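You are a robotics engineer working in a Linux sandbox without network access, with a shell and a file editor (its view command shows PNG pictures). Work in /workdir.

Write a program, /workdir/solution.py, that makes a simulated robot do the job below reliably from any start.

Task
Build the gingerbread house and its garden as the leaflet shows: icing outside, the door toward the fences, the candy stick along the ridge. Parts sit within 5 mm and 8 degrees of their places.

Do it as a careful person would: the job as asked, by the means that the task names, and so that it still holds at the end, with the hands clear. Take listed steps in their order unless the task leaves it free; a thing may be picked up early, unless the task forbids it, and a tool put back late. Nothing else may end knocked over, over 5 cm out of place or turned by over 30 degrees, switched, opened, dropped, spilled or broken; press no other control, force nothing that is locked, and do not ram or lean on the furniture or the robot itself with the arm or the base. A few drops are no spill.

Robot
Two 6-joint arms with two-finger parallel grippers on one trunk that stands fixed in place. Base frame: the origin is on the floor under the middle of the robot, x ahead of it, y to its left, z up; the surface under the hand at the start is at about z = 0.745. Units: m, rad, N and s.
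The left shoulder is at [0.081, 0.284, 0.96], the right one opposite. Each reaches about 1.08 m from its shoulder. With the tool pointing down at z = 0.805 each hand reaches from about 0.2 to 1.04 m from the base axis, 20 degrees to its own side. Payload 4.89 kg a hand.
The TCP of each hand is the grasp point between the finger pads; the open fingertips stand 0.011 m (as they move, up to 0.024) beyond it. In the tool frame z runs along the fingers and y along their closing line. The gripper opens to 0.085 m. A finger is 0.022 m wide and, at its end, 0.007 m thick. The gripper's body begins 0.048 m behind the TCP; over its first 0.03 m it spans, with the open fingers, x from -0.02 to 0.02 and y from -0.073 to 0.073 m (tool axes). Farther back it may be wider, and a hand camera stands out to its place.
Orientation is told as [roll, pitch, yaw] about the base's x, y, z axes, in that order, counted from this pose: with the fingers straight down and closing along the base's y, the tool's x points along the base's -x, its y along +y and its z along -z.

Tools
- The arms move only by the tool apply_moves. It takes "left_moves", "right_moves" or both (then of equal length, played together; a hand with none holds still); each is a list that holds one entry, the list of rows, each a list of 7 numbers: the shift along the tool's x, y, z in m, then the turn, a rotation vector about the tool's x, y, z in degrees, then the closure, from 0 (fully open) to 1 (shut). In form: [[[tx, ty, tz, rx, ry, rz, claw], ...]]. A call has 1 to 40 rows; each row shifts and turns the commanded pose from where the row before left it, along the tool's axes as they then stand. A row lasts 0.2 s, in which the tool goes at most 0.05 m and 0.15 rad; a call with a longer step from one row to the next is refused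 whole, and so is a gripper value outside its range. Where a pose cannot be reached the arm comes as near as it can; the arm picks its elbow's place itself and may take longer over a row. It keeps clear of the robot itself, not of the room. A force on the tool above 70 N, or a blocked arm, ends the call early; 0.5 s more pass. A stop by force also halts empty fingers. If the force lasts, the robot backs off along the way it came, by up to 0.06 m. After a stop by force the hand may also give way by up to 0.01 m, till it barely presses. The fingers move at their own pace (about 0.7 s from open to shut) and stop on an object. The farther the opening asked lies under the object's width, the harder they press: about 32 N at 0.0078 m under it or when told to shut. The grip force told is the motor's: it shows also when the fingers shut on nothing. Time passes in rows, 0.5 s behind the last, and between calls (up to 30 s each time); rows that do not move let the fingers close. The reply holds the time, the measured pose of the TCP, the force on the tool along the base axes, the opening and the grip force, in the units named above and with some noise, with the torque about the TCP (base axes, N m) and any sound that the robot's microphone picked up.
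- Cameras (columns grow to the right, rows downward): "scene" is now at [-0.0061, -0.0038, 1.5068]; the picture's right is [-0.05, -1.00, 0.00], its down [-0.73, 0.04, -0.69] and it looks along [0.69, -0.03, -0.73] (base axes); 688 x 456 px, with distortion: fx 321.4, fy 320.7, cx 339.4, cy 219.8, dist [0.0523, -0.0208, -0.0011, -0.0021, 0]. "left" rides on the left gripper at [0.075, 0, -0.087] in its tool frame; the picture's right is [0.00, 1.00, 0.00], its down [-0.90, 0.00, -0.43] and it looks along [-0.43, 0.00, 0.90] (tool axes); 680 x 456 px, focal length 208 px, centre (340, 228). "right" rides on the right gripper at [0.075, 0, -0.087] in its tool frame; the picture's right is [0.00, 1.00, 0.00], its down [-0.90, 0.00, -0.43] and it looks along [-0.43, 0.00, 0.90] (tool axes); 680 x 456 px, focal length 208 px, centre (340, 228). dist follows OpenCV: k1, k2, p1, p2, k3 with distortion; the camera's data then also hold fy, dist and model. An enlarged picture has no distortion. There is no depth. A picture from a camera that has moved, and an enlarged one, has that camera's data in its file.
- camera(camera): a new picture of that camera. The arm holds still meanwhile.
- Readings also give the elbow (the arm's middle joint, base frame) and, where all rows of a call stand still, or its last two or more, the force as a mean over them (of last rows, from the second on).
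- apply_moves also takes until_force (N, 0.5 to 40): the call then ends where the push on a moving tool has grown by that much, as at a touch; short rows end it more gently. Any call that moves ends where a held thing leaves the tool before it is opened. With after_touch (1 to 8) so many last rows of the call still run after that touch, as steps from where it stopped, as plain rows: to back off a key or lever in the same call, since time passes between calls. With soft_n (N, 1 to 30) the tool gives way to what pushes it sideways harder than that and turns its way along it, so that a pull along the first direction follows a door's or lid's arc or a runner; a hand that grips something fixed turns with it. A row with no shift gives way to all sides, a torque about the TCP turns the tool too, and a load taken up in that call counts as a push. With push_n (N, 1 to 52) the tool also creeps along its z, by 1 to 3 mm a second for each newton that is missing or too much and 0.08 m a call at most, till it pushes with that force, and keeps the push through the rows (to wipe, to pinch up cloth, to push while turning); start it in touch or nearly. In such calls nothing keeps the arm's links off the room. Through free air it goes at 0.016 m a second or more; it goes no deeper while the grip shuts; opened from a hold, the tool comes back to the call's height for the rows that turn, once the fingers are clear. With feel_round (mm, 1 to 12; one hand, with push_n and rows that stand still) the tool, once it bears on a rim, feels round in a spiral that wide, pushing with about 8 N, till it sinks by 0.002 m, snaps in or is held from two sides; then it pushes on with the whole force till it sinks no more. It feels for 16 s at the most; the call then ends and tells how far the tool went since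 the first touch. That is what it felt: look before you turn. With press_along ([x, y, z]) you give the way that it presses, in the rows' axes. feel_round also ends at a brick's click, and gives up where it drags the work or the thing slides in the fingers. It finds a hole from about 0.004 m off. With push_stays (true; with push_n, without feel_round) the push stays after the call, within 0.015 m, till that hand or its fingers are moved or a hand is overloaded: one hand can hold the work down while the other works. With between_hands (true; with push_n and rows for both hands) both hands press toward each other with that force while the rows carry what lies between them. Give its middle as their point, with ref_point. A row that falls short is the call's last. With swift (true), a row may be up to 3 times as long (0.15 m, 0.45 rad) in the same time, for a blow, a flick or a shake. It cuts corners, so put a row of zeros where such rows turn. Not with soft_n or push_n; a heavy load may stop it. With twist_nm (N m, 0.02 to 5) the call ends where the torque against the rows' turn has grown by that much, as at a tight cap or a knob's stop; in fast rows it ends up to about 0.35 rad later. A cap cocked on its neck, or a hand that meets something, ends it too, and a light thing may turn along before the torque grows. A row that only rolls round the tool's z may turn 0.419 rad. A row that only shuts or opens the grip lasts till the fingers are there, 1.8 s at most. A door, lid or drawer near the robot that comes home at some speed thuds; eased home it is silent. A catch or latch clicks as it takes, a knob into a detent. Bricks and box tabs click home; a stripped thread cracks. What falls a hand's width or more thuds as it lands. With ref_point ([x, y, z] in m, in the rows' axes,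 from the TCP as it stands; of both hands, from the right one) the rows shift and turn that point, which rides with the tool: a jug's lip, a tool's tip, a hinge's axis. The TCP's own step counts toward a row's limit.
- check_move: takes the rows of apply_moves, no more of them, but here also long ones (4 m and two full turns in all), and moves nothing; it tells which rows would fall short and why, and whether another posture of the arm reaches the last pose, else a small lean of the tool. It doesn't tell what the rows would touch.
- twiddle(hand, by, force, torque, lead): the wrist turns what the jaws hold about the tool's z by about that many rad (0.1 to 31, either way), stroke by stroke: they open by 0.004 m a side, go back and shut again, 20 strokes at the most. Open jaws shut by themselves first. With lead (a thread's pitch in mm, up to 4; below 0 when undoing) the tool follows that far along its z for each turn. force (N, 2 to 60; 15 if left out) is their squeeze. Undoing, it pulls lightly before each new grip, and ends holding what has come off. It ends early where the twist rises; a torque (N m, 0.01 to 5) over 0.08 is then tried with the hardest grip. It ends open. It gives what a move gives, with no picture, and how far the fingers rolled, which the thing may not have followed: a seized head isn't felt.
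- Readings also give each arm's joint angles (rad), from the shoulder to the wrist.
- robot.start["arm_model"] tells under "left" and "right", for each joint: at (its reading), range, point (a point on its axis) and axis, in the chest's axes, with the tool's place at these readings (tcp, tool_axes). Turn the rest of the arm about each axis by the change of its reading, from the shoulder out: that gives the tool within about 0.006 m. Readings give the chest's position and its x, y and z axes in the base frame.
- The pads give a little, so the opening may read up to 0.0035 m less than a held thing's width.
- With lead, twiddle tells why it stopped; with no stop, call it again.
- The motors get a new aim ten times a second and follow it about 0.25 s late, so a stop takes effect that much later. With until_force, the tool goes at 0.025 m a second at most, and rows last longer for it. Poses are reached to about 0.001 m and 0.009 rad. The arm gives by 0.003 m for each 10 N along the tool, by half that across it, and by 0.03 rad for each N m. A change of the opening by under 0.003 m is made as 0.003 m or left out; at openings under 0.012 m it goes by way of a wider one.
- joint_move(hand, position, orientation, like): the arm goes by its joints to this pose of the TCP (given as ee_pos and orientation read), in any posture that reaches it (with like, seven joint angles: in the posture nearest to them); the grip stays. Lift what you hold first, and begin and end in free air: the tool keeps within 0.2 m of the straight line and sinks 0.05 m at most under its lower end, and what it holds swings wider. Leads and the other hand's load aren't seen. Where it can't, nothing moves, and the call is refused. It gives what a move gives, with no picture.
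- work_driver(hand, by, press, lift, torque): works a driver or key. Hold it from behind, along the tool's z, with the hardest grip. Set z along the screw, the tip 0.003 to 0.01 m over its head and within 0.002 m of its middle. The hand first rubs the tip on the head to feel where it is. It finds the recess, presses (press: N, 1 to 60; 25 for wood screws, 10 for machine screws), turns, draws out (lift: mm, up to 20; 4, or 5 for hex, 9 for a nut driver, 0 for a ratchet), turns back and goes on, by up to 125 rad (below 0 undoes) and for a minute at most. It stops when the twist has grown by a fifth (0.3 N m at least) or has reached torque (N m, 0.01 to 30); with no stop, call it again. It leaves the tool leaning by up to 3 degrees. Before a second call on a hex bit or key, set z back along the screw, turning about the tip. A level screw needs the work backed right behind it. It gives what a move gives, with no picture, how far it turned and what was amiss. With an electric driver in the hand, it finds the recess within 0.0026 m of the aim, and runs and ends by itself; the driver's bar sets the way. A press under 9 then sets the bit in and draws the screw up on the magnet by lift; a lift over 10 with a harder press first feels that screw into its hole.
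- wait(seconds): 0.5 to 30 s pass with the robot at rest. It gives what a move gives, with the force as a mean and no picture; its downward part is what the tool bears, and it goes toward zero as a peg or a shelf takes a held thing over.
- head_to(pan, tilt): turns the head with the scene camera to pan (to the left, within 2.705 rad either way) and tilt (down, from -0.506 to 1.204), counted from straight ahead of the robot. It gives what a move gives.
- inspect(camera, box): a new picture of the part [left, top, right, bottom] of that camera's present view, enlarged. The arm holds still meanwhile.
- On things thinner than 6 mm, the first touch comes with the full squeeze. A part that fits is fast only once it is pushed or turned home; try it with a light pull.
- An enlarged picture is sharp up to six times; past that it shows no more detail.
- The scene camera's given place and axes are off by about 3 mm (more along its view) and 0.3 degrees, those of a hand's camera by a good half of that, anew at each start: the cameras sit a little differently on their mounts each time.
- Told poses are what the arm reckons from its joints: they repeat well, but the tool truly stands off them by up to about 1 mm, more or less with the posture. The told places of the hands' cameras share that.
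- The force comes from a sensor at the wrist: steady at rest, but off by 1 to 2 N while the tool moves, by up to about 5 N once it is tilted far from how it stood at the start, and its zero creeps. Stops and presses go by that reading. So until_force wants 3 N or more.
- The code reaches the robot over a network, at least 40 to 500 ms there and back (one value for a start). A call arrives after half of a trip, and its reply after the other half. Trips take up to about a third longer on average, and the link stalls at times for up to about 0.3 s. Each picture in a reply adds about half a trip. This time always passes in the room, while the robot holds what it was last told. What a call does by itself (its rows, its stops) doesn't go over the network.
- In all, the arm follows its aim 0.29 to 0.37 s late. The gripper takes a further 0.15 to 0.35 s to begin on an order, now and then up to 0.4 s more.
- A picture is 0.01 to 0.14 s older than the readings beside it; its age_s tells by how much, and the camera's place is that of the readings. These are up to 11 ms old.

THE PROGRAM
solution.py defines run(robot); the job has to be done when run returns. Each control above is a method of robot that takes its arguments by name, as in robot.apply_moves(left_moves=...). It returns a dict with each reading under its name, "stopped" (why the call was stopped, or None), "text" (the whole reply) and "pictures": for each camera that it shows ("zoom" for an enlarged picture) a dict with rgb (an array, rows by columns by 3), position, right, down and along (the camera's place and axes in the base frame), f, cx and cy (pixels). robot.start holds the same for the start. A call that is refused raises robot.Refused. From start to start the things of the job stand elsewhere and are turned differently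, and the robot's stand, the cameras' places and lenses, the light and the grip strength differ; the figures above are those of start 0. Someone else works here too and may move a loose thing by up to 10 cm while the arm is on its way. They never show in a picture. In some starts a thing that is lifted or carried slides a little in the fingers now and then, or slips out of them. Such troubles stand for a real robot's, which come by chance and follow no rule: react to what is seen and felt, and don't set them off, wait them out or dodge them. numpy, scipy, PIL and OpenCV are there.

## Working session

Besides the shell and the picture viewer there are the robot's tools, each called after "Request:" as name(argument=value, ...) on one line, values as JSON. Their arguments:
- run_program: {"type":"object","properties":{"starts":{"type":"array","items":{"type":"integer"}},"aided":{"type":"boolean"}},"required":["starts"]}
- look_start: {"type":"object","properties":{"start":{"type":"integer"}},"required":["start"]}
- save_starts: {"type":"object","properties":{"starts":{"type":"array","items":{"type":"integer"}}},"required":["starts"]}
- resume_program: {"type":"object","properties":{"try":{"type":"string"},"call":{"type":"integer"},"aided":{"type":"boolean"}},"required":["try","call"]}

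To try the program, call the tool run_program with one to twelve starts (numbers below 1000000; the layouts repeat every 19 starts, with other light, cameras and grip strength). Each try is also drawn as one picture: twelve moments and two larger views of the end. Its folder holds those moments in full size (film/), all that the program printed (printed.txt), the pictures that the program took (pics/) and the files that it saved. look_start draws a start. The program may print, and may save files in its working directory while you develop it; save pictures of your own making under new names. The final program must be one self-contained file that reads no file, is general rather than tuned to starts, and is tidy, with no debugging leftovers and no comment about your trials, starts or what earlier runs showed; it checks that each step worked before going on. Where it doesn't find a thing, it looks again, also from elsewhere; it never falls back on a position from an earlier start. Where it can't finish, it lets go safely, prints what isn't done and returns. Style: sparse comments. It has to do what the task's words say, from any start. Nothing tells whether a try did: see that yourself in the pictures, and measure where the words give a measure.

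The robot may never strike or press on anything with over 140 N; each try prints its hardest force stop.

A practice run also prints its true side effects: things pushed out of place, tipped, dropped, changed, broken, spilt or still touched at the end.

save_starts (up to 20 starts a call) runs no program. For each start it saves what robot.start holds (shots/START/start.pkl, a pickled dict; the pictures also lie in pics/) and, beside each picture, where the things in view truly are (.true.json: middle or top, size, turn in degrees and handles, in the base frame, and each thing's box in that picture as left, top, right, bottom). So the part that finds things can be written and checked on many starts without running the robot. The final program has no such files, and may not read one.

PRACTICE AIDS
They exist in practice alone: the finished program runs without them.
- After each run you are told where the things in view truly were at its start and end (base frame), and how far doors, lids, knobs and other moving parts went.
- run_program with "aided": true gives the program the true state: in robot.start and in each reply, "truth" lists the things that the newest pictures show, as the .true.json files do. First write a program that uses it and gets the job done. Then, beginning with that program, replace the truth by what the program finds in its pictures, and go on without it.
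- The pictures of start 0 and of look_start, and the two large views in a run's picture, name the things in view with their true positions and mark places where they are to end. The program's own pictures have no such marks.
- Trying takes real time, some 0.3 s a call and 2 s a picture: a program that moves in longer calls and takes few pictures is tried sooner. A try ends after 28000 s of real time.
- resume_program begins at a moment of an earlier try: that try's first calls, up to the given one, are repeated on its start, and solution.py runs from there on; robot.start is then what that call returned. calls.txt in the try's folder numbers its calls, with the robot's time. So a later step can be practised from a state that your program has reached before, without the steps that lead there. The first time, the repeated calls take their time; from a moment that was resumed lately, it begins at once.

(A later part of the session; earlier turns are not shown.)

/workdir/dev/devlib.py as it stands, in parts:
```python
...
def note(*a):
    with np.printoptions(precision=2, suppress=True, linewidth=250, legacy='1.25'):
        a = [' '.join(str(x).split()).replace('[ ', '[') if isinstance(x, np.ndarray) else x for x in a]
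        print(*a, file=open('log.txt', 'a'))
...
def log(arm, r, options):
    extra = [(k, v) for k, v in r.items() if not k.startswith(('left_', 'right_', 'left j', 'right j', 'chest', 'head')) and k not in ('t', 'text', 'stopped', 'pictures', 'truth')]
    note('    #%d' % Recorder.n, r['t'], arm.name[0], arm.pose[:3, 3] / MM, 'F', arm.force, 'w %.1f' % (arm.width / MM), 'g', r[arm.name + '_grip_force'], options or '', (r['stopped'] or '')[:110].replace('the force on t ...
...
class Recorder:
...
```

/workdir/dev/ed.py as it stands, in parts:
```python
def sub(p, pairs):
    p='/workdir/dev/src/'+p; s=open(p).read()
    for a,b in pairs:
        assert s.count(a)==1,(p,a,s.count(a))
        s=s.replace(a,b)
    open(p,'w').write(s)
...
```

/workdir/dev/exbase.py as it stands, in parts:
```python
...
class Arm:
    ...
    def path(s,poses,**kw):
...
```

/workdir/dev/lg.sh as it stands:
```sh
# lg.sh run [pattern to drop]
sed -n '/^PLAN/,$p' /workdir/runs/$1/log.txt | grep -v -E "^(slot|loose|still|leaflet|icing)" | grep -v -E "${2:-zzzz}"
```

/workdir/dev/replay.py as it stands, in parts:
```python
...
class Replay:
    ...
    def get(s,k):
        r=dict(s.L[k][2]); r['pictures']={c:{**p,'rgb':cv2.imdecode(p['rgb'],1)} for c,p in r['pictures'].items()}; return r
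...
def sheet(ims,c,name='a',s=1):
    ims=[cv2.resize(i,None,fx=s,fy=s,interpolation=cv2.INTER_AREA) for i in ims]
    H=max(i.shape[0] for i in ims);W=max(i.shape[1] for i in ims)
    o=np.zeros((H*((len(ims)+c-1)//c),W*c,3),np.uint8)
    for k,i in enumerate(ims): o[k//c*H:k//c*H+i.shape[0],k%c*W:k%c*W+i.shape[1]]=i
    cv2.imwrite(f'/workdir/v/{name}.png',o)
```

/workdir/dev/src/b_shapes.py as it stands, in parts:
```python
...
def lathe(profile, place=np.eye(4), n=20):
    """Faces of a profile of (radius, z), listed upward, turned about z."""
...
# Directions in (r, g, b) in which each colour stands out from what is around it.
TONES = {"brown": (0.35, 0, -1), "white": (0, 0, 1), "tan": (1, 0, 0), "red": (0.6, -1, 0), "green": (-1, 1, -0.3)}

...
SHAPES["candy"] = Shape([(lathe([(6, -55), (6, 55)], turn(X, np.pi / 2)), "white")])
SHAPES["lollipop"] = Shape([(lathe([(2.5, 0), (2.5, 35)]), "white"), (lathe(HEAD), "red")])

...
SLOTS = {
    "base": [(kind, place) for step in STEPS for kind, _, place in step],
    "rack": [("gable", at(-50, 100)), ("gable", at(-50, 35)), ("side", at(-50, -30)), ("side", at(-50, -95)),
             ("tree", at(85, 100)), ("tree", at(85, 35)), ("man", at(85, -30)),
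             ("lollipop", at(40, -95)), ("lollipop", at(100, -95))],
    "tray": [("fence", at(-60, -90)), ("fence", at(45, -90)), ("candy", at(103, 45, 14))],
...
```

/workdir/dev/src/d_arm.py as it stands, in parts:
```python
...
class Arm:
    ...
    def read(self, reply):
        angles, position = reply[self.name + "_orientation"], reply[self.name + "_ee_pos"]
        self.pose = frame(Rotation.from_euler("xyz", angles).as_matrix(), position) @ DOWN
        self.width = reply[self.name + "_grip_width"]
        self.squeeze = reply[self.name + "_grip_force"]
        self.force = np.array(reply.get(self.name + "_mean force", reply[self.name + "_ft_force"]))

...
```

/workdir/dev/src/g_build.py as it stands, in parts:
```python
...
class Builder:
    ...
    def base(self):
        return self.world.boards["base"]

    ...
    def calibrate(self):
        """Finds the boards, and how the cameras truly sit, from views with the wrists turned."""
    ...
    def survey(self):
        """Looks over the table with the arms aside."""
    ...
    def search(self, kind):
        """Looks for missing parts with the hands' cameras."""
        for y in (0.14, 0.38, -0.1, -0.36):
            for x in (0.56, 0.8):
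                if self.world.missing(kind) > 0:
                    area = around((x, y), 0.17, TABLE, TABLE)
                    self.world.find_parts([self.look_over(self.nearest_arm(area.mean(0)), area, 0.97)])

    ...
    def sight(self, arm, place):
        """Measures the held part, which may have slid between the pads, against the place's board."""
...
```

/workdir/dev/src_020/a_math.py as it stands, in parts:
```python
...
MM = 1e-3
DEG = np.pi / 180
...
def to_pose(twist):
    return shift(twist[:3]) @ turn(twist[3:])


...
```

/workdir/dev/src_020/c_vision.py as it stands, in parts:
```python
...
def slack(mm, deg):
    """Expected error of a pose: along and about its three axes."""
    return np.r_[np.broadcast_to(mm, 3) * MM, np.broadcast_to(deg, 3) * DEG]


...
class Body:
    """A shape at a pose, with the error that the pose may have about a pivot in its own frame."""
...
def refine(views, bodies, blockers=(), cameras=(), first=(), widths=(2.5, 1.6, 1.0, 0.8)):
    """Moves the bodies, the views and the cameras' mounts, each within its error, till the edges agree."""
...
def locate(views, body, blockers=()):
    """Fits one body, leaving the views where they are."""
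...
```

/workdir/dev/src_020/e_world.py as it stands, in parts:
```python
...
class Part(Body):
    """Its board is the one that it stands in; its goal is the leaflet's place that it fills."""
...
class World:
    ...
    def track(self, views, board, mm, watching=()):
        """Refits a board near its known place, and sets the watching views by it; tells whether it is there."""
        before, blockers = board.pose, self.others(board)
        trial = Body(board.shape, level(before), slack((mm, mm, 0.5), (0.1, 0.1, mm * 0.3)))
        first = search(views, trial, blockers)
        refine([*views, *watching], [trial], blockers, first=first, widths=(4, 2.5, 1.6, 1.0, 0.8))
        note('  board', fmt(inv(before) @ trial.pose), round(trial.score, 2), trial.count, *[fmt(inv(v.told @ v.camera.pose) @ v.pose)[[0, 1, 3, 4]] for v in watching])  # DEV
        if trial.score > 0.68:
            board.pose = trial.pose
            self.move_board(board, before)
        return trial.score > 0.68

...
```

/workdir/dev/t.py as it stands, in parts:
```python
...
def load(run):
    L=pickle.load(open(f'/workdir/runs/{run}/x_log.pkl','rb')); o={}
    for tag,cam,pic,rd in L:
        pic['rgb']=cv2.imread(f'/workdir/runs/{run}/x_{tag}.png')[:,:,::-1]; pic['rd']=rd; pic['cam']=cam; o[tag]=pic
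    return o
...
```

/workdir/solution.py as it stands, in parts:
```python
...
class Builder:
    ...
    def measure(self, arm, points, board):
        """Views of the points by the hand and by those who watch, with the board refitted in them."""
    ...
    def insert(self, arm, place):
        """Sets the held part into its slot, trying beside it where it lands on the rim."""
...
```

```bash
cd /workdir; for s in 0 3 5; do ls runs/021_start$s | grep sight_lolli | head -12 | tr '\n' ' '; echo; done; sh dev/lg.sh 021_start3 | sed -n '/^PLAN lolli/,$p' | head -50 | cut -c1-190
```

```text
s379_sight_lollipop.jpg s383_sight_lollipop.jpg s407_sight_lollipop.jpg s411_sight_lollipop.jpg s435_sight_lollipop.jpg s439_sight_lollipop.jpg s462_sight_lollipop.jpg s466_sight_lollipop.jpg s472_sight_lollipop.jpg s479_sight_lollipop.jpg s485_sight_lollipop.jpg s492_sight_lollipop.jpg 
s367_sight_lollipop.jpg s371_sight_lollipop.jpg s382_sight_lollipop.jpg s386_sight_lollipop.jpg s397_sight_lollipop.jpg s401_sight_lollipop.jpg s412_sight_lollipop.jpg s416_sight_lollipop.jpg 
s373_sight_lollipop.jpg s384_sight_lollipop.jpg s395_sight_lollipop.jpg s406_sight_lollipop.jpg 
PLAN lollipop left 0.0 [0. 0. 62.11 173.87 46.59 0. ] 0.034 0.03 to [105. -50. -2. 0. 0. -75.] lean [0, 0]
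    #351 630.3 l [605.5 155.1 910.7] F [0.8 -0.5 0.1] w 34.0 g 0.1   
  board [-0.58 0.38 0.17 -0. 0.1 0.03] 0.95 2476 [-0.44 0.18 0.02 -0.02] [-0.22 0.18 -0.06 -0.08]
fetch lollipop [604.68 156.35 750.8 0.04 0.38 -89.95] 0.71 0.77 120
    #355 635.4 l [604.7 156.1 843.9] F [-0.3 0.3 1.1] w 34.0 g 0.1 {'until_force': 6}  
  board [-0.01 -0.35 0.1 0.01 -0.01 0. ] 0.93 2245 [-0.37 0.3 0.02 -0.02] [-0.21 0.24 -0.04 -0.08]
fetch lollipop [604.35 156.31 750.87 0.07 0.19 -89.94] 0.72 0.78 110
    #359 639.3 l [604.4 155.8 819.8] F [-0.06 -0.71 0.5 ] w 34.0 g 0.0 {'until_force': 5}  
    #360 641.8 l [604.6 157. 812.8] F [-0.29 -0.5 0.44] w 34.0 g 0.1 {'until_force': 4}  
    #361 643.2 l [604.6 157. 812.9] F [-0.32 -0.57 0.54] w 19.6 g 13.4   
hold [0.67 0.58 -0.09 -0.22 0.34 0.04]
    #362 645.0 l [604.3 156.2 829.2] F [-1. -0.8 -0.7] w 19.6 g 12.9   
    #363 654.0 l [775.3 13.4 947.7] F [-0.5 -0.7 -0.4] w 19.6 g 13.4   
    #364 655.4 l [784.9 4.2 948.1] F [-0.8 0.5 0.2] w 19.6 g 13.4   
  board [0.66 0.32 0.04 -0.03 0.05 -0.02] 0.96 502 [-0.43 0.01 0. -0.08] [0.2 -0.24 0.03 0.02]
     try [-0.16 2.45 -0.02 2.17 0.87 0.08] 0.48 0.78 141
     try [0.75 2.75 0.74 2.09 0.56 0.3 ] 0.53 0.81 142
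     try [0.75 2.72 0.86 1.98 0.7 0.32] 0.52 0.82 142
sight lollipop [0.75 2.75 0.74 2.09 0.56 0.3 ] 0.53 0.81 SLID
    #368 664.0 l [783.6 4. 828.5] F [-0.3 -0.9 0.9] w 19.6 g 13.7 {'until_force': 6}  
  board [1.05 -0.15 -0.28 -0. -0.04 0. ] 0.89 628 [0.32 -0.1 0. 0.05] [0.46 -0.39 0.06 0.03]
     try [-0.24 0.59 -0.11 0.6 0.37 0.01] 0.35 0.83 98
     try [-0.2 0.59 -1.78 1.4 -1. 0.03] 0.43 0.83 103
     try [-0.01 0.68 -1.93 1.64 -1.39 0.06] 0.43 0.81 103
sight lollipop [-0.2 0.59 -1.78 1.4 -1. 0.03] 0.43 0.83 
TROUBLE the part is not in the hand as it was
    #372 670.2 l [640.2 420.4 946.2] F [-0.3 -0.3 -0.1] w 19.6 g 13.5   
  board [-2.68 0.29 0.18 0.04 -0.03 0.01] 0.97 779 [0.07 0.23 -0.06 0.09] [-0.16 -0.01 0. -0.03]
  board [0.44 -0.07 0.02 0.03 -0.12 -0.03] 1.0 1378
  board [-0.27 0.5 -0.18 -0.03 -0.04 0.03] 1.0 388
SURVEY missing {} placed 10
PLAN lollipop left 0.0 [-1.94 -0.84 61.34 171.8 45.6 -0.51] 0.034 0.03 to [105. -50. -2. 0. 0. -75.] lean [2, 2]
    #379 678.0 l [782.2 1.9 949.9] F [-1.1 0.5 -0.6] w 19.6 g 13.2   
  board [1.9 0.09 0.13 -0.03 0.07 -0.01] 0.93 526 [-0.5 0.07 -0.01 -0.09] [0.19 -0.41 0.05 0.03]
     try [-0.08 0.27 0.01 0.06 0.03 -0.02] 0.51 0.82 140
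     try [0.01 0.26 0.03 0.04 -0.05 -0.01] 0.49 0.82 140
     try [-0.01 0.27 0.04 0.04 -0.02 -0.01] 0.49 0.82 140
sight lollipop [-0.08 0.27 0.01 0.06 0.03 -0.02] 0.51 0.82 
    #383 685.4 l [782.9 4.1 828.3] F [-0.3 -0.4 1.6] w 19.6 g 13.2 {'until_force': 6}  
  board [0.76 -0.53 -0.31 -0.01 -0.05 0.01] 0.89 628 [0.31 -0.13 0. 0.06] [0.6 -0.41 0.06 0.03]
     try [-0.22 0.15 -0.01 0.18 0.2 0.03] 0.38 0.82 99
     try [-0.58 0.01 0.05 -0.07 0.74 -0.02] 0.38 0.82 102
     try [-0.02 0.3 -2.27 1.5 -1.88 0.04] 0.43 0.81 102
sight lollipop [-0.02 0.3 -2.27 1.5 -1.88 0.04] 0.43 0.81 SLID
TROUBLE the part is not in the hand as it was
    #387 691.6 l [639.7 419.9 947.3] F [-0.3 -1. 0.6] w 19.6 g 13.4   
  board [-2.69 0.41 0.19 0.05 -0.02 -0.01] 0.97 780 [-0.01 0.14 -0.05 0.07] [-0.17 -0.01 0. -0.03]
  board [0.04 0.01 0.01 -0. -0. 0. ] 1.0 1378
  board [0.02 0.06 -0. 0. -0. 0. ] 1.0 386
SURVEY missing {} placed 10
```

```bash
cd /workdir; python3 -c "
import cv2,numpy as np
rows=[]
for f in ['runs/021_start3/s367_sight_lollipop.jpg','runs/021_start3/s371_sight_lollipop.jpg','runs/021_start5/s373_sight_lollipop.jpg','runs/021_start0/s466_sight_lollipop.jpg']:
    a=cv2.imread(f); rows.append(np.hstack([a[:456],a[456:,:680]]))
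cv2.imwrite('v/a.png',np.vstack(rows))"
```

```text
(no output)
```

View /workdir/v/a.png

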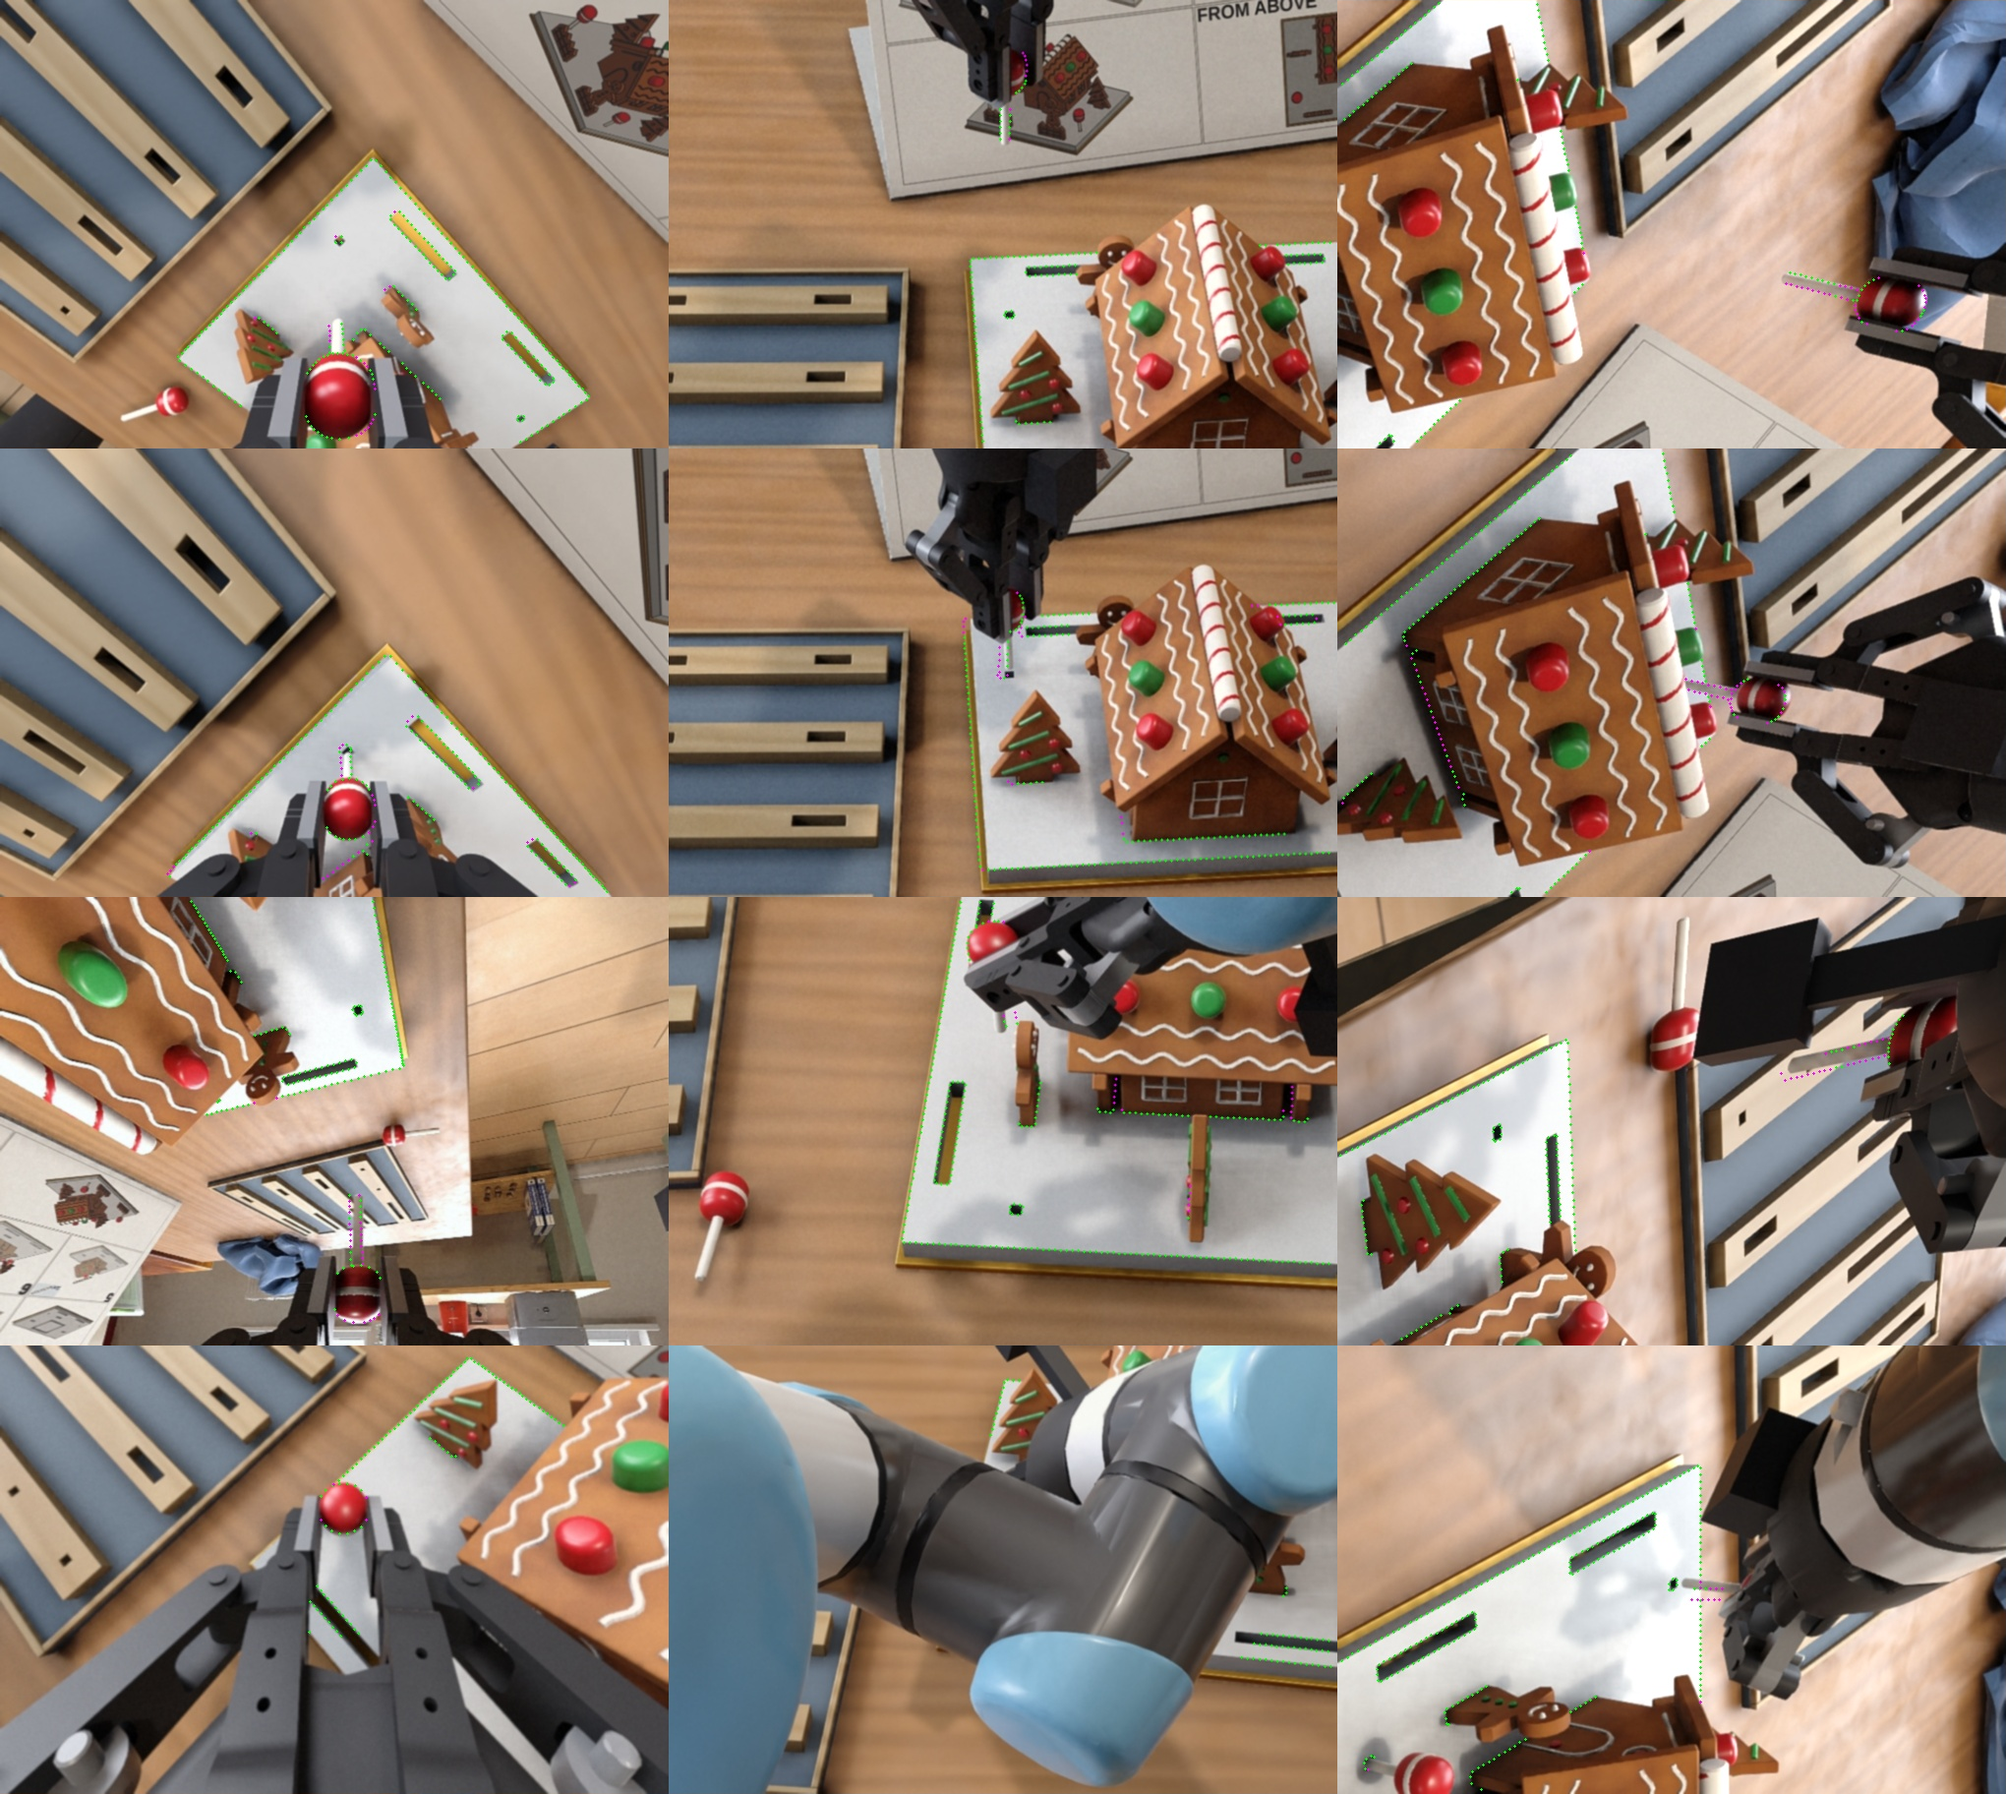

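```bash
cd /workdir; cat dev/replay.py; cat > dev/grab.py <<'EOF'
"""grab.py RUN: replays a run with its own solution and pickles the state before every measure()."""
import sys, os, pickle, importlib.util, copy, numpy as np
run = sys.argv[1]; os.environ['REPLAY'] = '1'
sys.path.insert(0, '/workdir/dev')
spec = importlib.util.spec_from_file_location('solution', f'/workdir/runs/{run}/solution.py'); S = importlib.util.module_from_spec(spec); sys.modules['solution'] = S; spec.loader.exec_module(S)
import cv2
class R:
    class Refused(Exception): pass
    def __init__(s):
        s.f = open(f'/workdir/runs/{run}/calls.pkl', 'rb'); s.start = s.next()
    def next(s):
        name, kw, r = pickle.load(s.f)
        for p in r['pictures'].values(): p['rgb'] = cv2.imdecode(p['rgb'], 1)
        return r
    def __getattr__(s, name): return lambda **kw: s.next()
os.makedirs('/tmp/g', exist_ok=True); os.chdir('/tmp/g')
S.show = lambda *a, **k: None
S.run(R())
EOF
cd /workdir; time python3 dev/grab.py 021_start3 2>&1 | tail -3; tail -3 /tmp/g/log.txt; tail -3 runs/021_start3/log.txt
```

```text
# usage: exec this; r = Replay('runs/013_start5'); run code with it inside /tmp/rp
import pickle,os,sys,glob,time
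os.environ['REPLAY']='1'; os.makedirs('/tmp/rp',exist_ok=True); os.chdir('/tmp/rp'); os.system('rm -f /tmp/rp/*')
for f in sorted(glob.glob('/workdir/dev/src/*.py'))+['/workdir/dev/devlib.py']: exec(compile(open(f).read(),f,'exec'))
np.set_printoptions(precision=2,suppress=True,linewidth=200)
class End(Exception): pass
class Replay:
    class Refused(Exception): pass
    def __init__(s,run):
        s.L=[]; f=open(f'/workdir/runs/{run}/calls.pkl','rb')
        try:
            while 1: s.L.append(pickle.load(f))
        except EOFError: pass
        s.k=0; s.start=s.get(0)
    def get(s,k):
        r=dict(s.L[k][2]); r['pictures']={c:{**p,'rgb':cv2.imdecode(p['rgb'],1)} for c,p in r['pictures'].items()}; return r
    def __getattr__(s,name):
        def call(**kw):
            if name=='apply_moves':
                if s.k+1>=len(s.L): raise End
                if s.L[s.k+1][0]!=name:
                    return s.get(max(k for k in range(s.k+1) if s.L[k][0] in(name,'start')))
            else:
                while s.k+1<len(s.L) and s.L[s.k+1][0]!=name: s.k+=1
            s.k+=1
            if s.k>=len(s.L): raise End
            return s.get(s.k)
        return call
def sheet(ims,c,name='a',s=1):
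    ims=[cv2.resize(i,None,fx=s,fy=s,interpolation=cv2.INTER_AREA) for i in ims]
    H=max(i.shape[0] for i in ims);W=max(i.shape[1] for i in ims)
    o=np.zeros((H*((len(ims)+c-1)//c),W*c,3),np.uint8)
    for k,i in enumerate(ims): o[k//c*H:k//c*H+i.shape[0],k%c*W:k%c*W+i.shape[1]]=i
    cv2.imwrite(f'/workdir/v/{name}.png',o)
Looking again: there is no free way for the arm.
Looking again: there is no free way for the arm.
Not done: roof, roof
TROUBLE there is no free way for the arm
TROUBLE there is no free way for the arm
TROUBLE there is no free way for the arm
     try [-0.22 0.29 -2.36 1.71 -1.98 0.06] 0.39 0.82 108
sight lollipop [-0.33 0.12 0.09 0.19 0.24 0.03] 0.36 0.83 
TROUBLE the part is not in the hand as it was
real	0m22.553s
user	0m39.552s
sys	0m0.220s
```

```bash
cd /workdir; cat > dev/t15.py <<'EOF'
exec(open('/workdir/dev/replay.py').read())
import re
def setup(run):
    r = Replay(run); b = Builder(r); b.calibrate(); b.survey()
    return r, b
def moment(r, b, run, n, placed):
    """views of the measure that ended with call n"""
    w = b.world
    w.parts = [Part(k, b.base.pose @ T, b.base) for k, T in SLOTS['base'][:placed]]
    for arm in b.arms: arm.read(r.get(n))
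    r.k = n - 3
    name = r.L[n - 2][1]['camera']; arm = next(a for a in b.arms if a.name == name)
    lines = open(f'/workdir/runs/{run}/log.txt').read().split('\n')
    i = max(k for k, l in enumerate(lines) if re.match(r' +#(\d+) ', l) and int(l.split()[0][1:]) < n)
    j = max(k for k in range(i) if lines[k].startswith('hold'))
    plan = [l for l in lines[:j] if l.startswith('PLAN')][-1]
    v = np.array(re.search(r'\[(.*?)\]', plan).group(1).split(), float)
    tool = to_pose(np.r_[v[:3] * MM, v[3:] * DEG])
    return arm, inv(tool), plan.split()[1]
cases = {'021_start3': [367, 371, 382, 386], '021_start5': [373, 384], '021_start0': [407, 411, 462, 466, 472]}
ims = []
for run, ns in cases.items():
    r, b = setup(run); base0 = b.base.pose
    for n in ns:
        b.base.pose = base0
        arm, hold, kind = moment(r, b, run, n, 10)
        part = Part(kind, arm.pose @ hold); arm.load, arm.hold = part, hold; b.world.parts.append(part)
        class G: contact = np.array([0, 0, 0.046])
        arm.grasp = G
        class P: board = b.base; pose = part.pose
        Recorder.n = n; note('CASE', run, n)
        try: b.sight(arm, P)
        except Trouble as t: note('TROUBLE', t)
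        a = cv2.imread(glob.glob('s%03d_*.jpg' % n)[0]); ims.append(np.hstack([a[:456], a[456:, :680]]))
print(''.join(l for l in open('log.txt') if l.startswith(('CASE', 'sight', '     try', 'TROUBLE', '  board'))))
sheet([ims[int(k)] for k in sys.argv[1:]] or ims[:4], 1)
EOF
cat > /tmp/e2.py <<'EOF'
exec(open('dev/ed.py').read())
sub('b_shapes.py', [('''TONES = {"brown": (0.35, 0, -1), "white": (0, 0, 1), "tan": (1, 0, 0), "red": (0.6, -1, 0), "green": (-1, 1, -0.3)}''',
'''TONES = {"brown": (0.35, 0, -1), "white": (0, 0, 1), "tan": (1, 0, 0), "red": (0.6, -1, 0), "green": (-1, 1, -0.3),
         "pale": (0, 0, 0)}'''),
('''(lathe([(2.5, 0), (2.5, 35)]), "white")''', '''(lathe([(2.5, 0), (2.5, 35)]), "pale")''')])
sub('e_world.py', [('''        first = search(views, trial, blockers)
        refine([*views, *watching], [trial], blockers, first=first, widths=(4, 2.5, 1.6, 1.0, 0.8))
''', '''        locate(views, trial, blockers)
        for view in watching:
            seen = locate([view], Body(board.shape, trial.pose, slack((1.5, 1.5, 0.7), (0.05, 0.05, 0.2))), blockers)
            view.pose = trial.pose @ inv(seen.pose) @ view.pose
        refine([*views, *watching], [trial], blockers, widths=(1.6, 1.0, 0.8))
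''')])
EOF
python3 /tmp/e2.py; time python3 dev/t15.py 0 1 4 9
```

```text
Traceback (most recent call last):
  File "/workdir/dev/t15.py", line 26, in <module>
    arm, hold, kind = moment(r, b, run, n, 10)
                      ~~~~~~^^^^^^^^^^^^^^^^^^
  File "/workdir/dev/t15.py", line 10, in moment
    for arm in b.arms: arm.read(r.get(n))
                       ~~~~~~~~^^^^^^^^^^
  File "/workdir/dev/src/d_arm.py", line 25, in read
    angles, position = reply[self.name + "_orientation"], reply[self.name + "_ee_pos"]
                       ~~~~~^^^^^^^^^^^^^^^^^^^^^^^^^^^^
KeyError: 'left_orientation'

real	0m11.543s
user	0m21.333s
sys	0m0.219s
```

View /workdir/v/a.png

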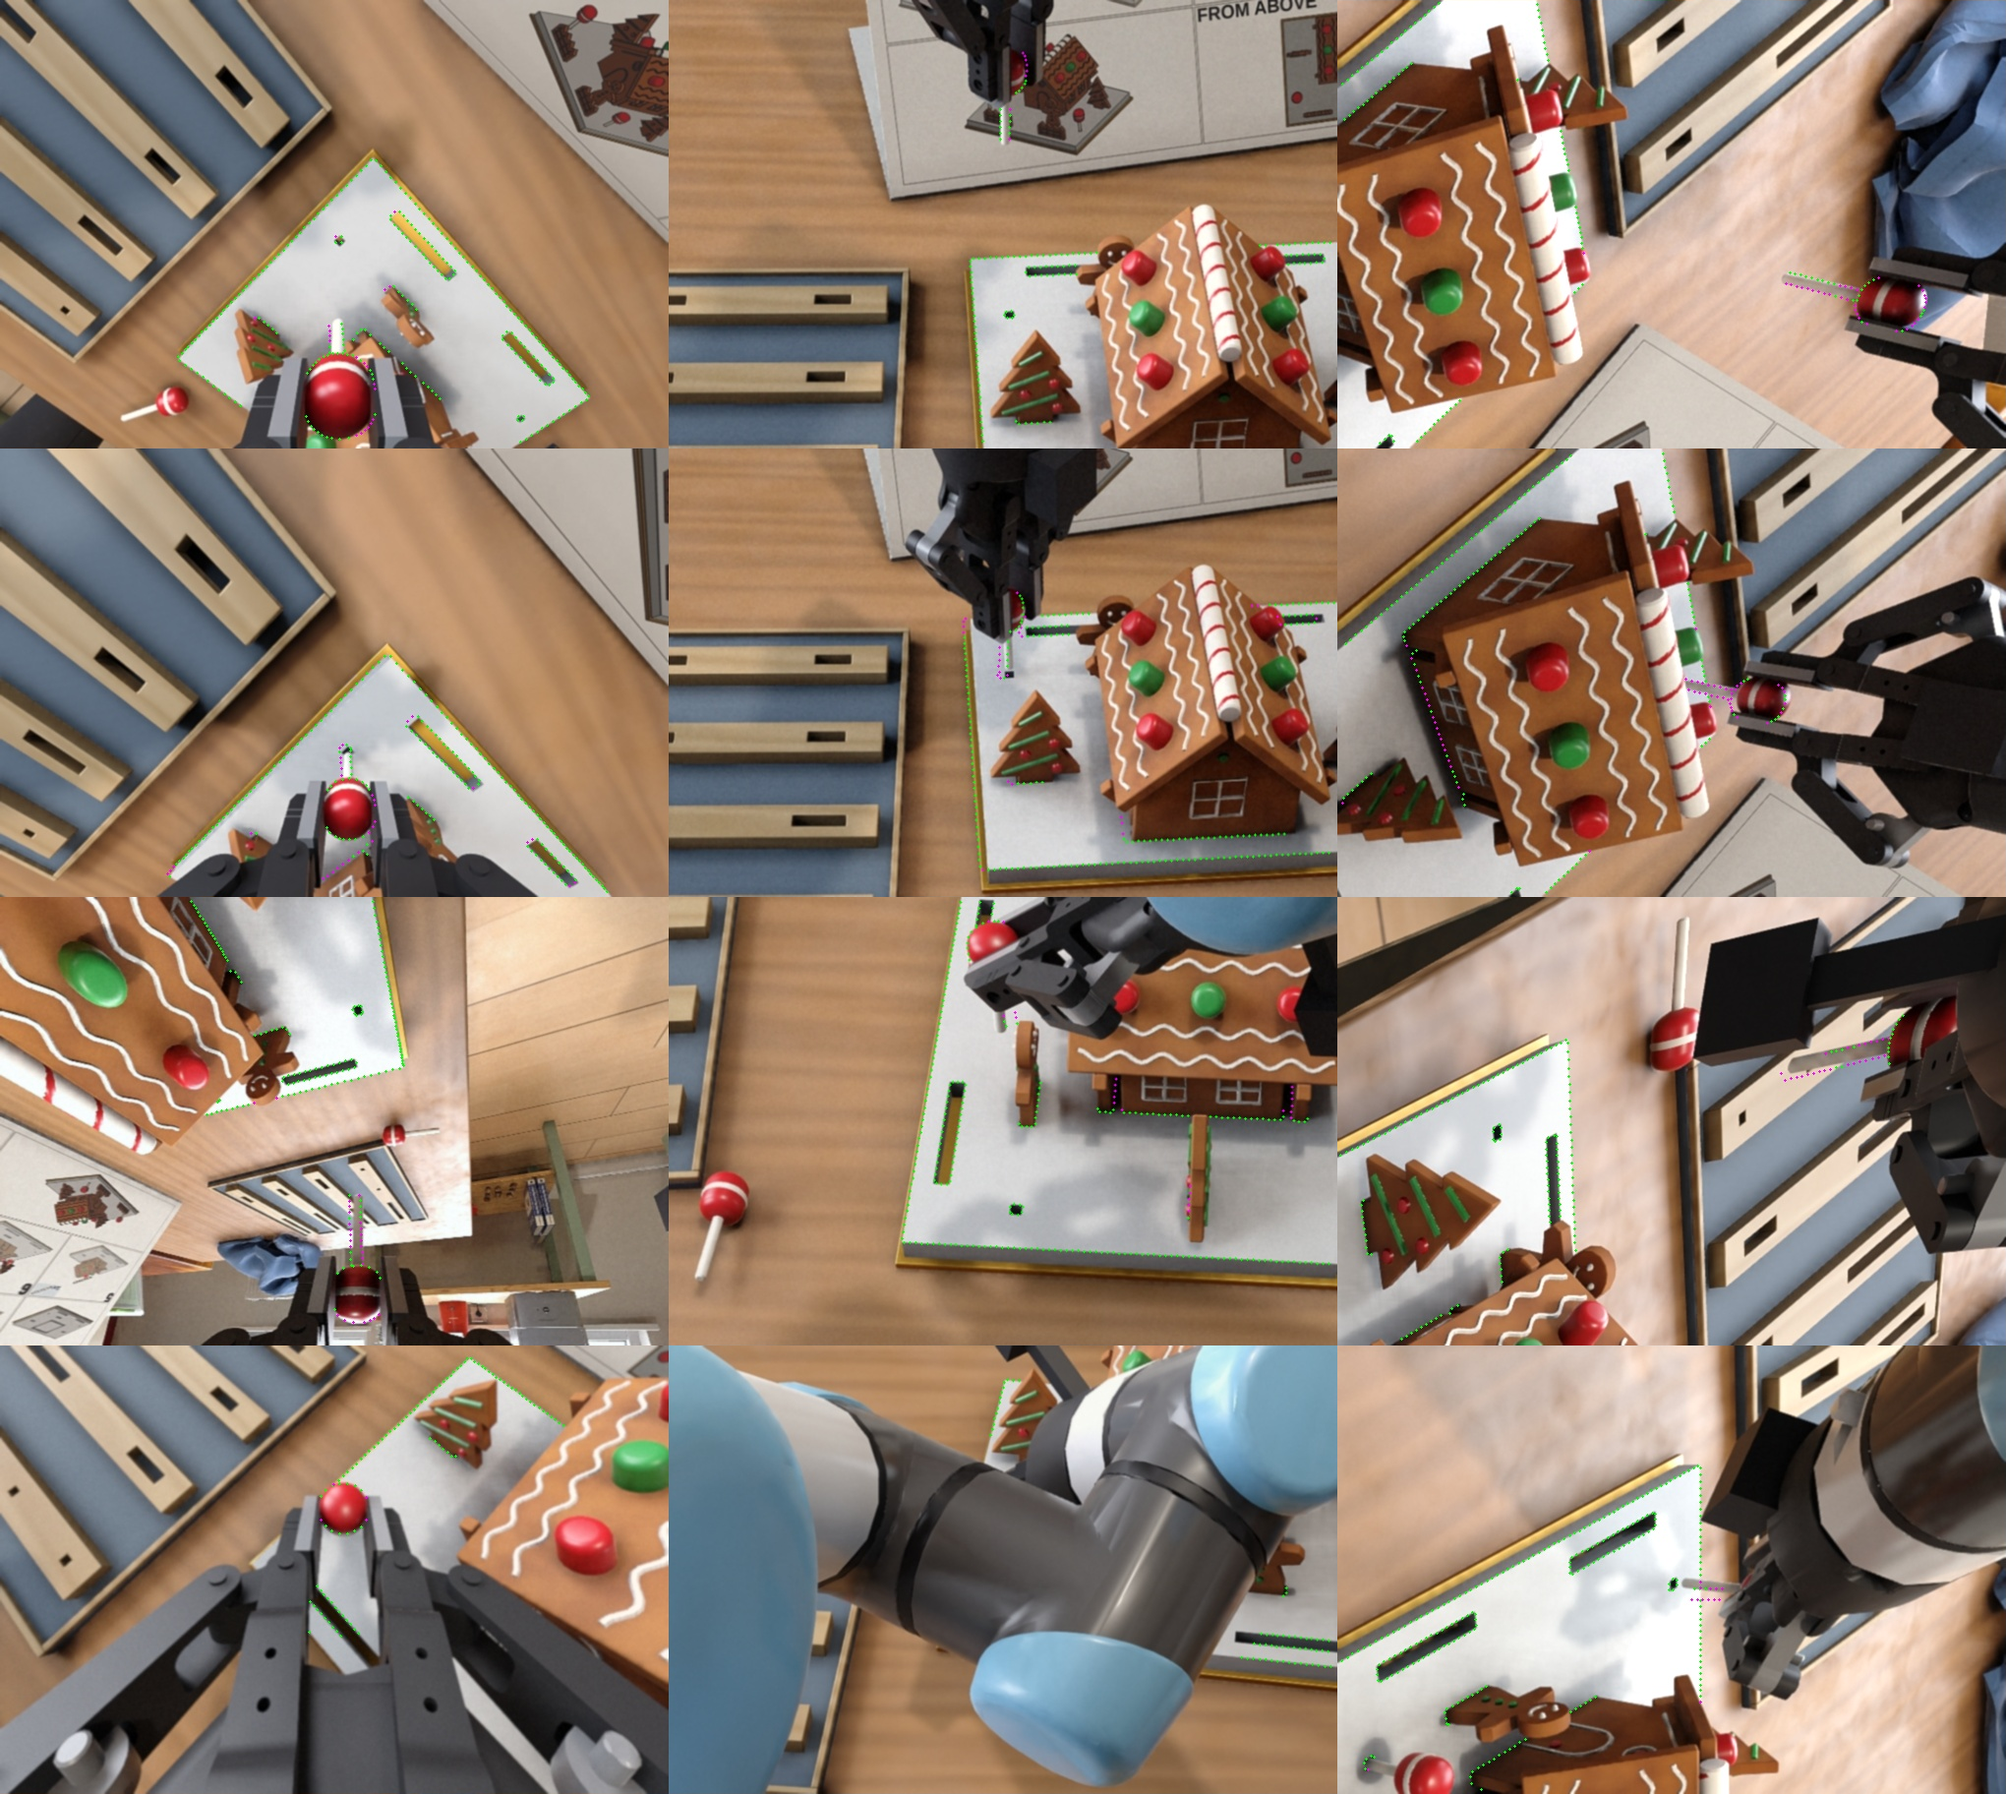

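```bash
cd /workdir; sed -i 's/for arm in b.arms: arm.read(r.get(n))/for arm in b.arms: arm.read(r.get(n - 3))/' dev/t15.py; time python3 dev/t15.py 0 1 4 9; python3 -c "
import cv2; a=cv2.imread('/workdir/v/a.png'); cv2.imwrite('/workdir/v/a.png', cv2.resize(a,None,fx=0.75,fy=0.75,interpolation=cv2.INTER_AREA))"
```

```text
  board [-0.29 0.01 0.03 0. -0.02 0.02] 1.0 1542 [-0.27 -0.36 0. 0. ] [-0.55 0.62 -0. -0. ]
  board [0.65 -0.46 0.02 0.01 0.02 -0.01] 0.71 1378
  board [0.39 -0.76 0.08 0.08 -0.06 -0.07] 0.9 445
CASE 021_start3 367
  board [1.97 -0.04 0.09 -0.05 0.09 -0.03] 0.93 538 [-1.42 0.07 0. -0.02] [0.44 -0.37 0.01 0.02]
     try [0.14 1.31 -0.39 1.11 0.44 -0. ] 0.41 0.74 140
     try [0.47 1.32 0.64 -0.06 1.63 0.41] 0.53 0.77 142
     try [3.24 2.92 0.9 1.81 -1.56 0.44] 0.55 0.79 137
sight lollipop [0.47 1.32 0.64 -0.06 1.63 0.41] 0.53 0.77 
CASE 021_start3 371
  board [0.37 -0.18 -0.33 -0. -0. 0. ] 0.95 652 [-0.1 -0.27 -0.02 -0.01] [-0.43 0.3 0.01 -0.01]
     try [0.2 1.59 -0. 1.43 0.43 0.02] 0.45 0.78 103
     try [1.46 1.98 0.17 0.94 0.26 0.28] 0.76 0.82 100
     try [1.47 1.98 0.19 0.9 0.32 0.29] 0.75 0.83 99
sight lollipop [1.46 1.98 0.17 0.94 0.26 0.28] 0.76 0.82 SLID
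CASE 021_start3 382
  board [2.29 0.2 0.16 -0.05 0.09 -0.02] 0.92 529 [-1.57 0.24 0. -0.03] [0.5 -0.77 0.02 0.02]
     try [-0.37 1.43 -0.19 1.47 0.7 0.02] 0.34 0.75 141
     try [2.92 3.33 0.84 2.36 -1.27 0.45] 0.52 0.79 138
     try [3.05 3.36 0.86 2.37 -1.39 0.46] 0.5 0.79 137
sight lollipop [2.92 3.33 0.84 2.36 -1.27 0.45] 0.52 0.79 SLID
CASE 021_start3 386
  board [0.31 -0.32 -0.35 -0. -0.01 -0. ] 0.95 653 [0.01 -0.41 -0.02 -0.01] [-0.42 0.42 0.02 -0.01]
     try [0.21 1.52 -0.06 1.33 0.41 0.03] 0.53 0.79 102
     try [1.11 1.75 0.02 0.9 0.29 0.23] 0.76 0.83 100
     try [1.13 1.75 0.02 0.86 0.32 0.24] 0.74 0.83 99
sight lollipop [1.11 1.75 0.02 0.9 0.29 0.23] 0.76 0.83 SLID
  board [-0.02 -0.14 -0.04 0.04 -0.02 -0. ] 1.0 1516 [0.06 -1.07 -0.03 0.04] [-0.33 1.55 -0.02 0.04]
  board [-0.19 -0.5 0.38 -0.03 0.08 0.07] 0.75 967
  board [-0.1 -0.18 0.16 0.09 -0.07 0.01] 0.84 600
CASE 021_start5 373
  board [0.12 0.65 -0.59 0.01 0.01 -0.1 ] 0.98 603 [-0.09 0.44 0.01 0.04] [-0.87 0.81 -0.05 -0.03]
     try [-0.27 0.37 0.58 0.42 0.25 -0.08] 0.74 0.78 116
     try [-0.91 0.36 1.4 0.41 0.14 -0.1 ] 0.79 0.77 116
     try [-0.93 0.36 1.47 0.4 0.05 -0.09] 0.81 0.77 117
sight lollipop [-0.91 0.36 1.4 0.41 0.14 -0.1 ] 0.79 0.77 
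CASE 021_start5 384
  board [0.13 0.61 -0.55 -0. 0.02 -0.09] 0.98 606 [-0.08 0.42 0.01 0.04] [-1.01 0.85 -0.05 -0.03]
     try [-0.34 0.46 0.46 0.61 0.26 -0.06] 0.66 0.78 117
     try [-0.85 0.42 1.54 0.52 0.07 -0.08] 0.79 0.77 119
     try [-0.91 0.42 1.73 0.51 -0.03 -0.06] 0.78 0.78 119
sight lollipop [-0.85 0.42 1.54 0.52 0.07 -0.08] 0.79 0.77 
  board [-0.03 0.02 0.01 -0.02 -0. -0. ] 1.0 1465 [0. 0.43 -0.03 -0.01] [-0.93 0.18 -0.02 0.02]
  board [-0.02 -0.91 0.29 -0.01 0.08 0.03] 0.76 1165
  board [0.2 -0.6 0.05 0.09 -0.04 0.02] 0.85 549
CASE 021_start0 407
  board [0.01 0.78 -0.09 0.03 -0.02 -0.02] 0.99 762 [-0.23 -0.39 0.01 0.02] [-0.5 -0.03 -0.03 0. ]
     try [0.1 -0.6 0.23 -0.73 0.03 -0.05] 0.71 0.73 93
     try [0.13 -0.57 1.44 -0.72 -0.11 -0.04] 0.74 0.75 94
     try [0.14 -0.57 1.49 -0.73 -0.17 -0.03] 0.73 0.74 93
sight lollipop [0.13 -0.57 1.44 -0.72 -0.11 -0.04] 0.74 0.75 
CASE 021_start0 411
  board [0.26 0.55 0.18 0.05 -0.04 -0.01] 0.78 512 [0.49 -0.25 0.01 -0.01] [-0.47 0.02 -0.01 -0. ]
     try [-0.11 -0.07 0.17 -0.04 0.13 -0.02] 0.6 0.78 62
     try [-0.29 -0.03 1.26 -0.08 0.18 -0. ] 0.68 0.78 65
     try [-0.28 -0.02 1.52 -0.08 -0.09 -0.01] 0.66 0.79 64
sight lollipop [-0.29 -0.03 1.26 -0.08 0.18 -0. ] 0.68 0.78 
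CASE 021_start0 462
  board [0.36 0.48 0.23 0.02 0.01 -0.07] 0.99 476 [-0.28 -0.5 0.01 0.03] [-0.43 -0.2 -0.02 0. ]
     try [-0.51 0.01 -0.06 0.12 0.02 -0.01] 0.62 0.89 89
     try [-1.11 -0.28 1.17 -0.17 0.24 0.05] 0.73 0.92 89
     try [-1.09 -0.3 1.36 -0.2 0.12 0.07] 0.74 0.92 90
sight lollipop [-1.11 -0.28 1.17 -0.17 0.24 0.05] 0.73 0.92 
CASE 021_start0 466
  board [-0.45 0.02 0.34 0.01 0. -0.18] 0.98 439 [-1.42 0.09 0.02 0.05] [0.13 -1.93 -0.1 -0.04]
     try [-0.41 1.05 -0.11 1.22 0.05 0.01] 0.67 0.94 51
     try [-1.35 0.82 -0.87 0.95 1.29 -0.02] 0.62 0.93 50
     try [-2.87 0.48 -3.07 0.54 3.73 -0.02] 0.61 0.9 46
sight lollipop [-0.41 1.05 -0.11 1.22 0.05 0.01] 0.67 0.94 
CASE 021_start0 472
  board [0.28 0.28 0.26 0.01 0.02 0.03] 0.99 541 [0.36 0.01 0.01 -0.01] [-0.87 0.29 0.01 0.04]
     try [-0.54 0.5 -0.15 0.66 -0.01 0.01] 0.61 0.87 75
     try [-0.67 0.54 0.94 0.66 -0.45 0. ] 0.65 0.84 74
     try [-0.35 0.57 1.05 0.68 -0.92 0. ] 0.64 0.83 74
sight lollipop [-0.54 0.5 -0.15 0.66 -0.01 0.01] 0.61 0.87 

real	0m42.259s
user	1m19.398s
sys	0m0.706s
```

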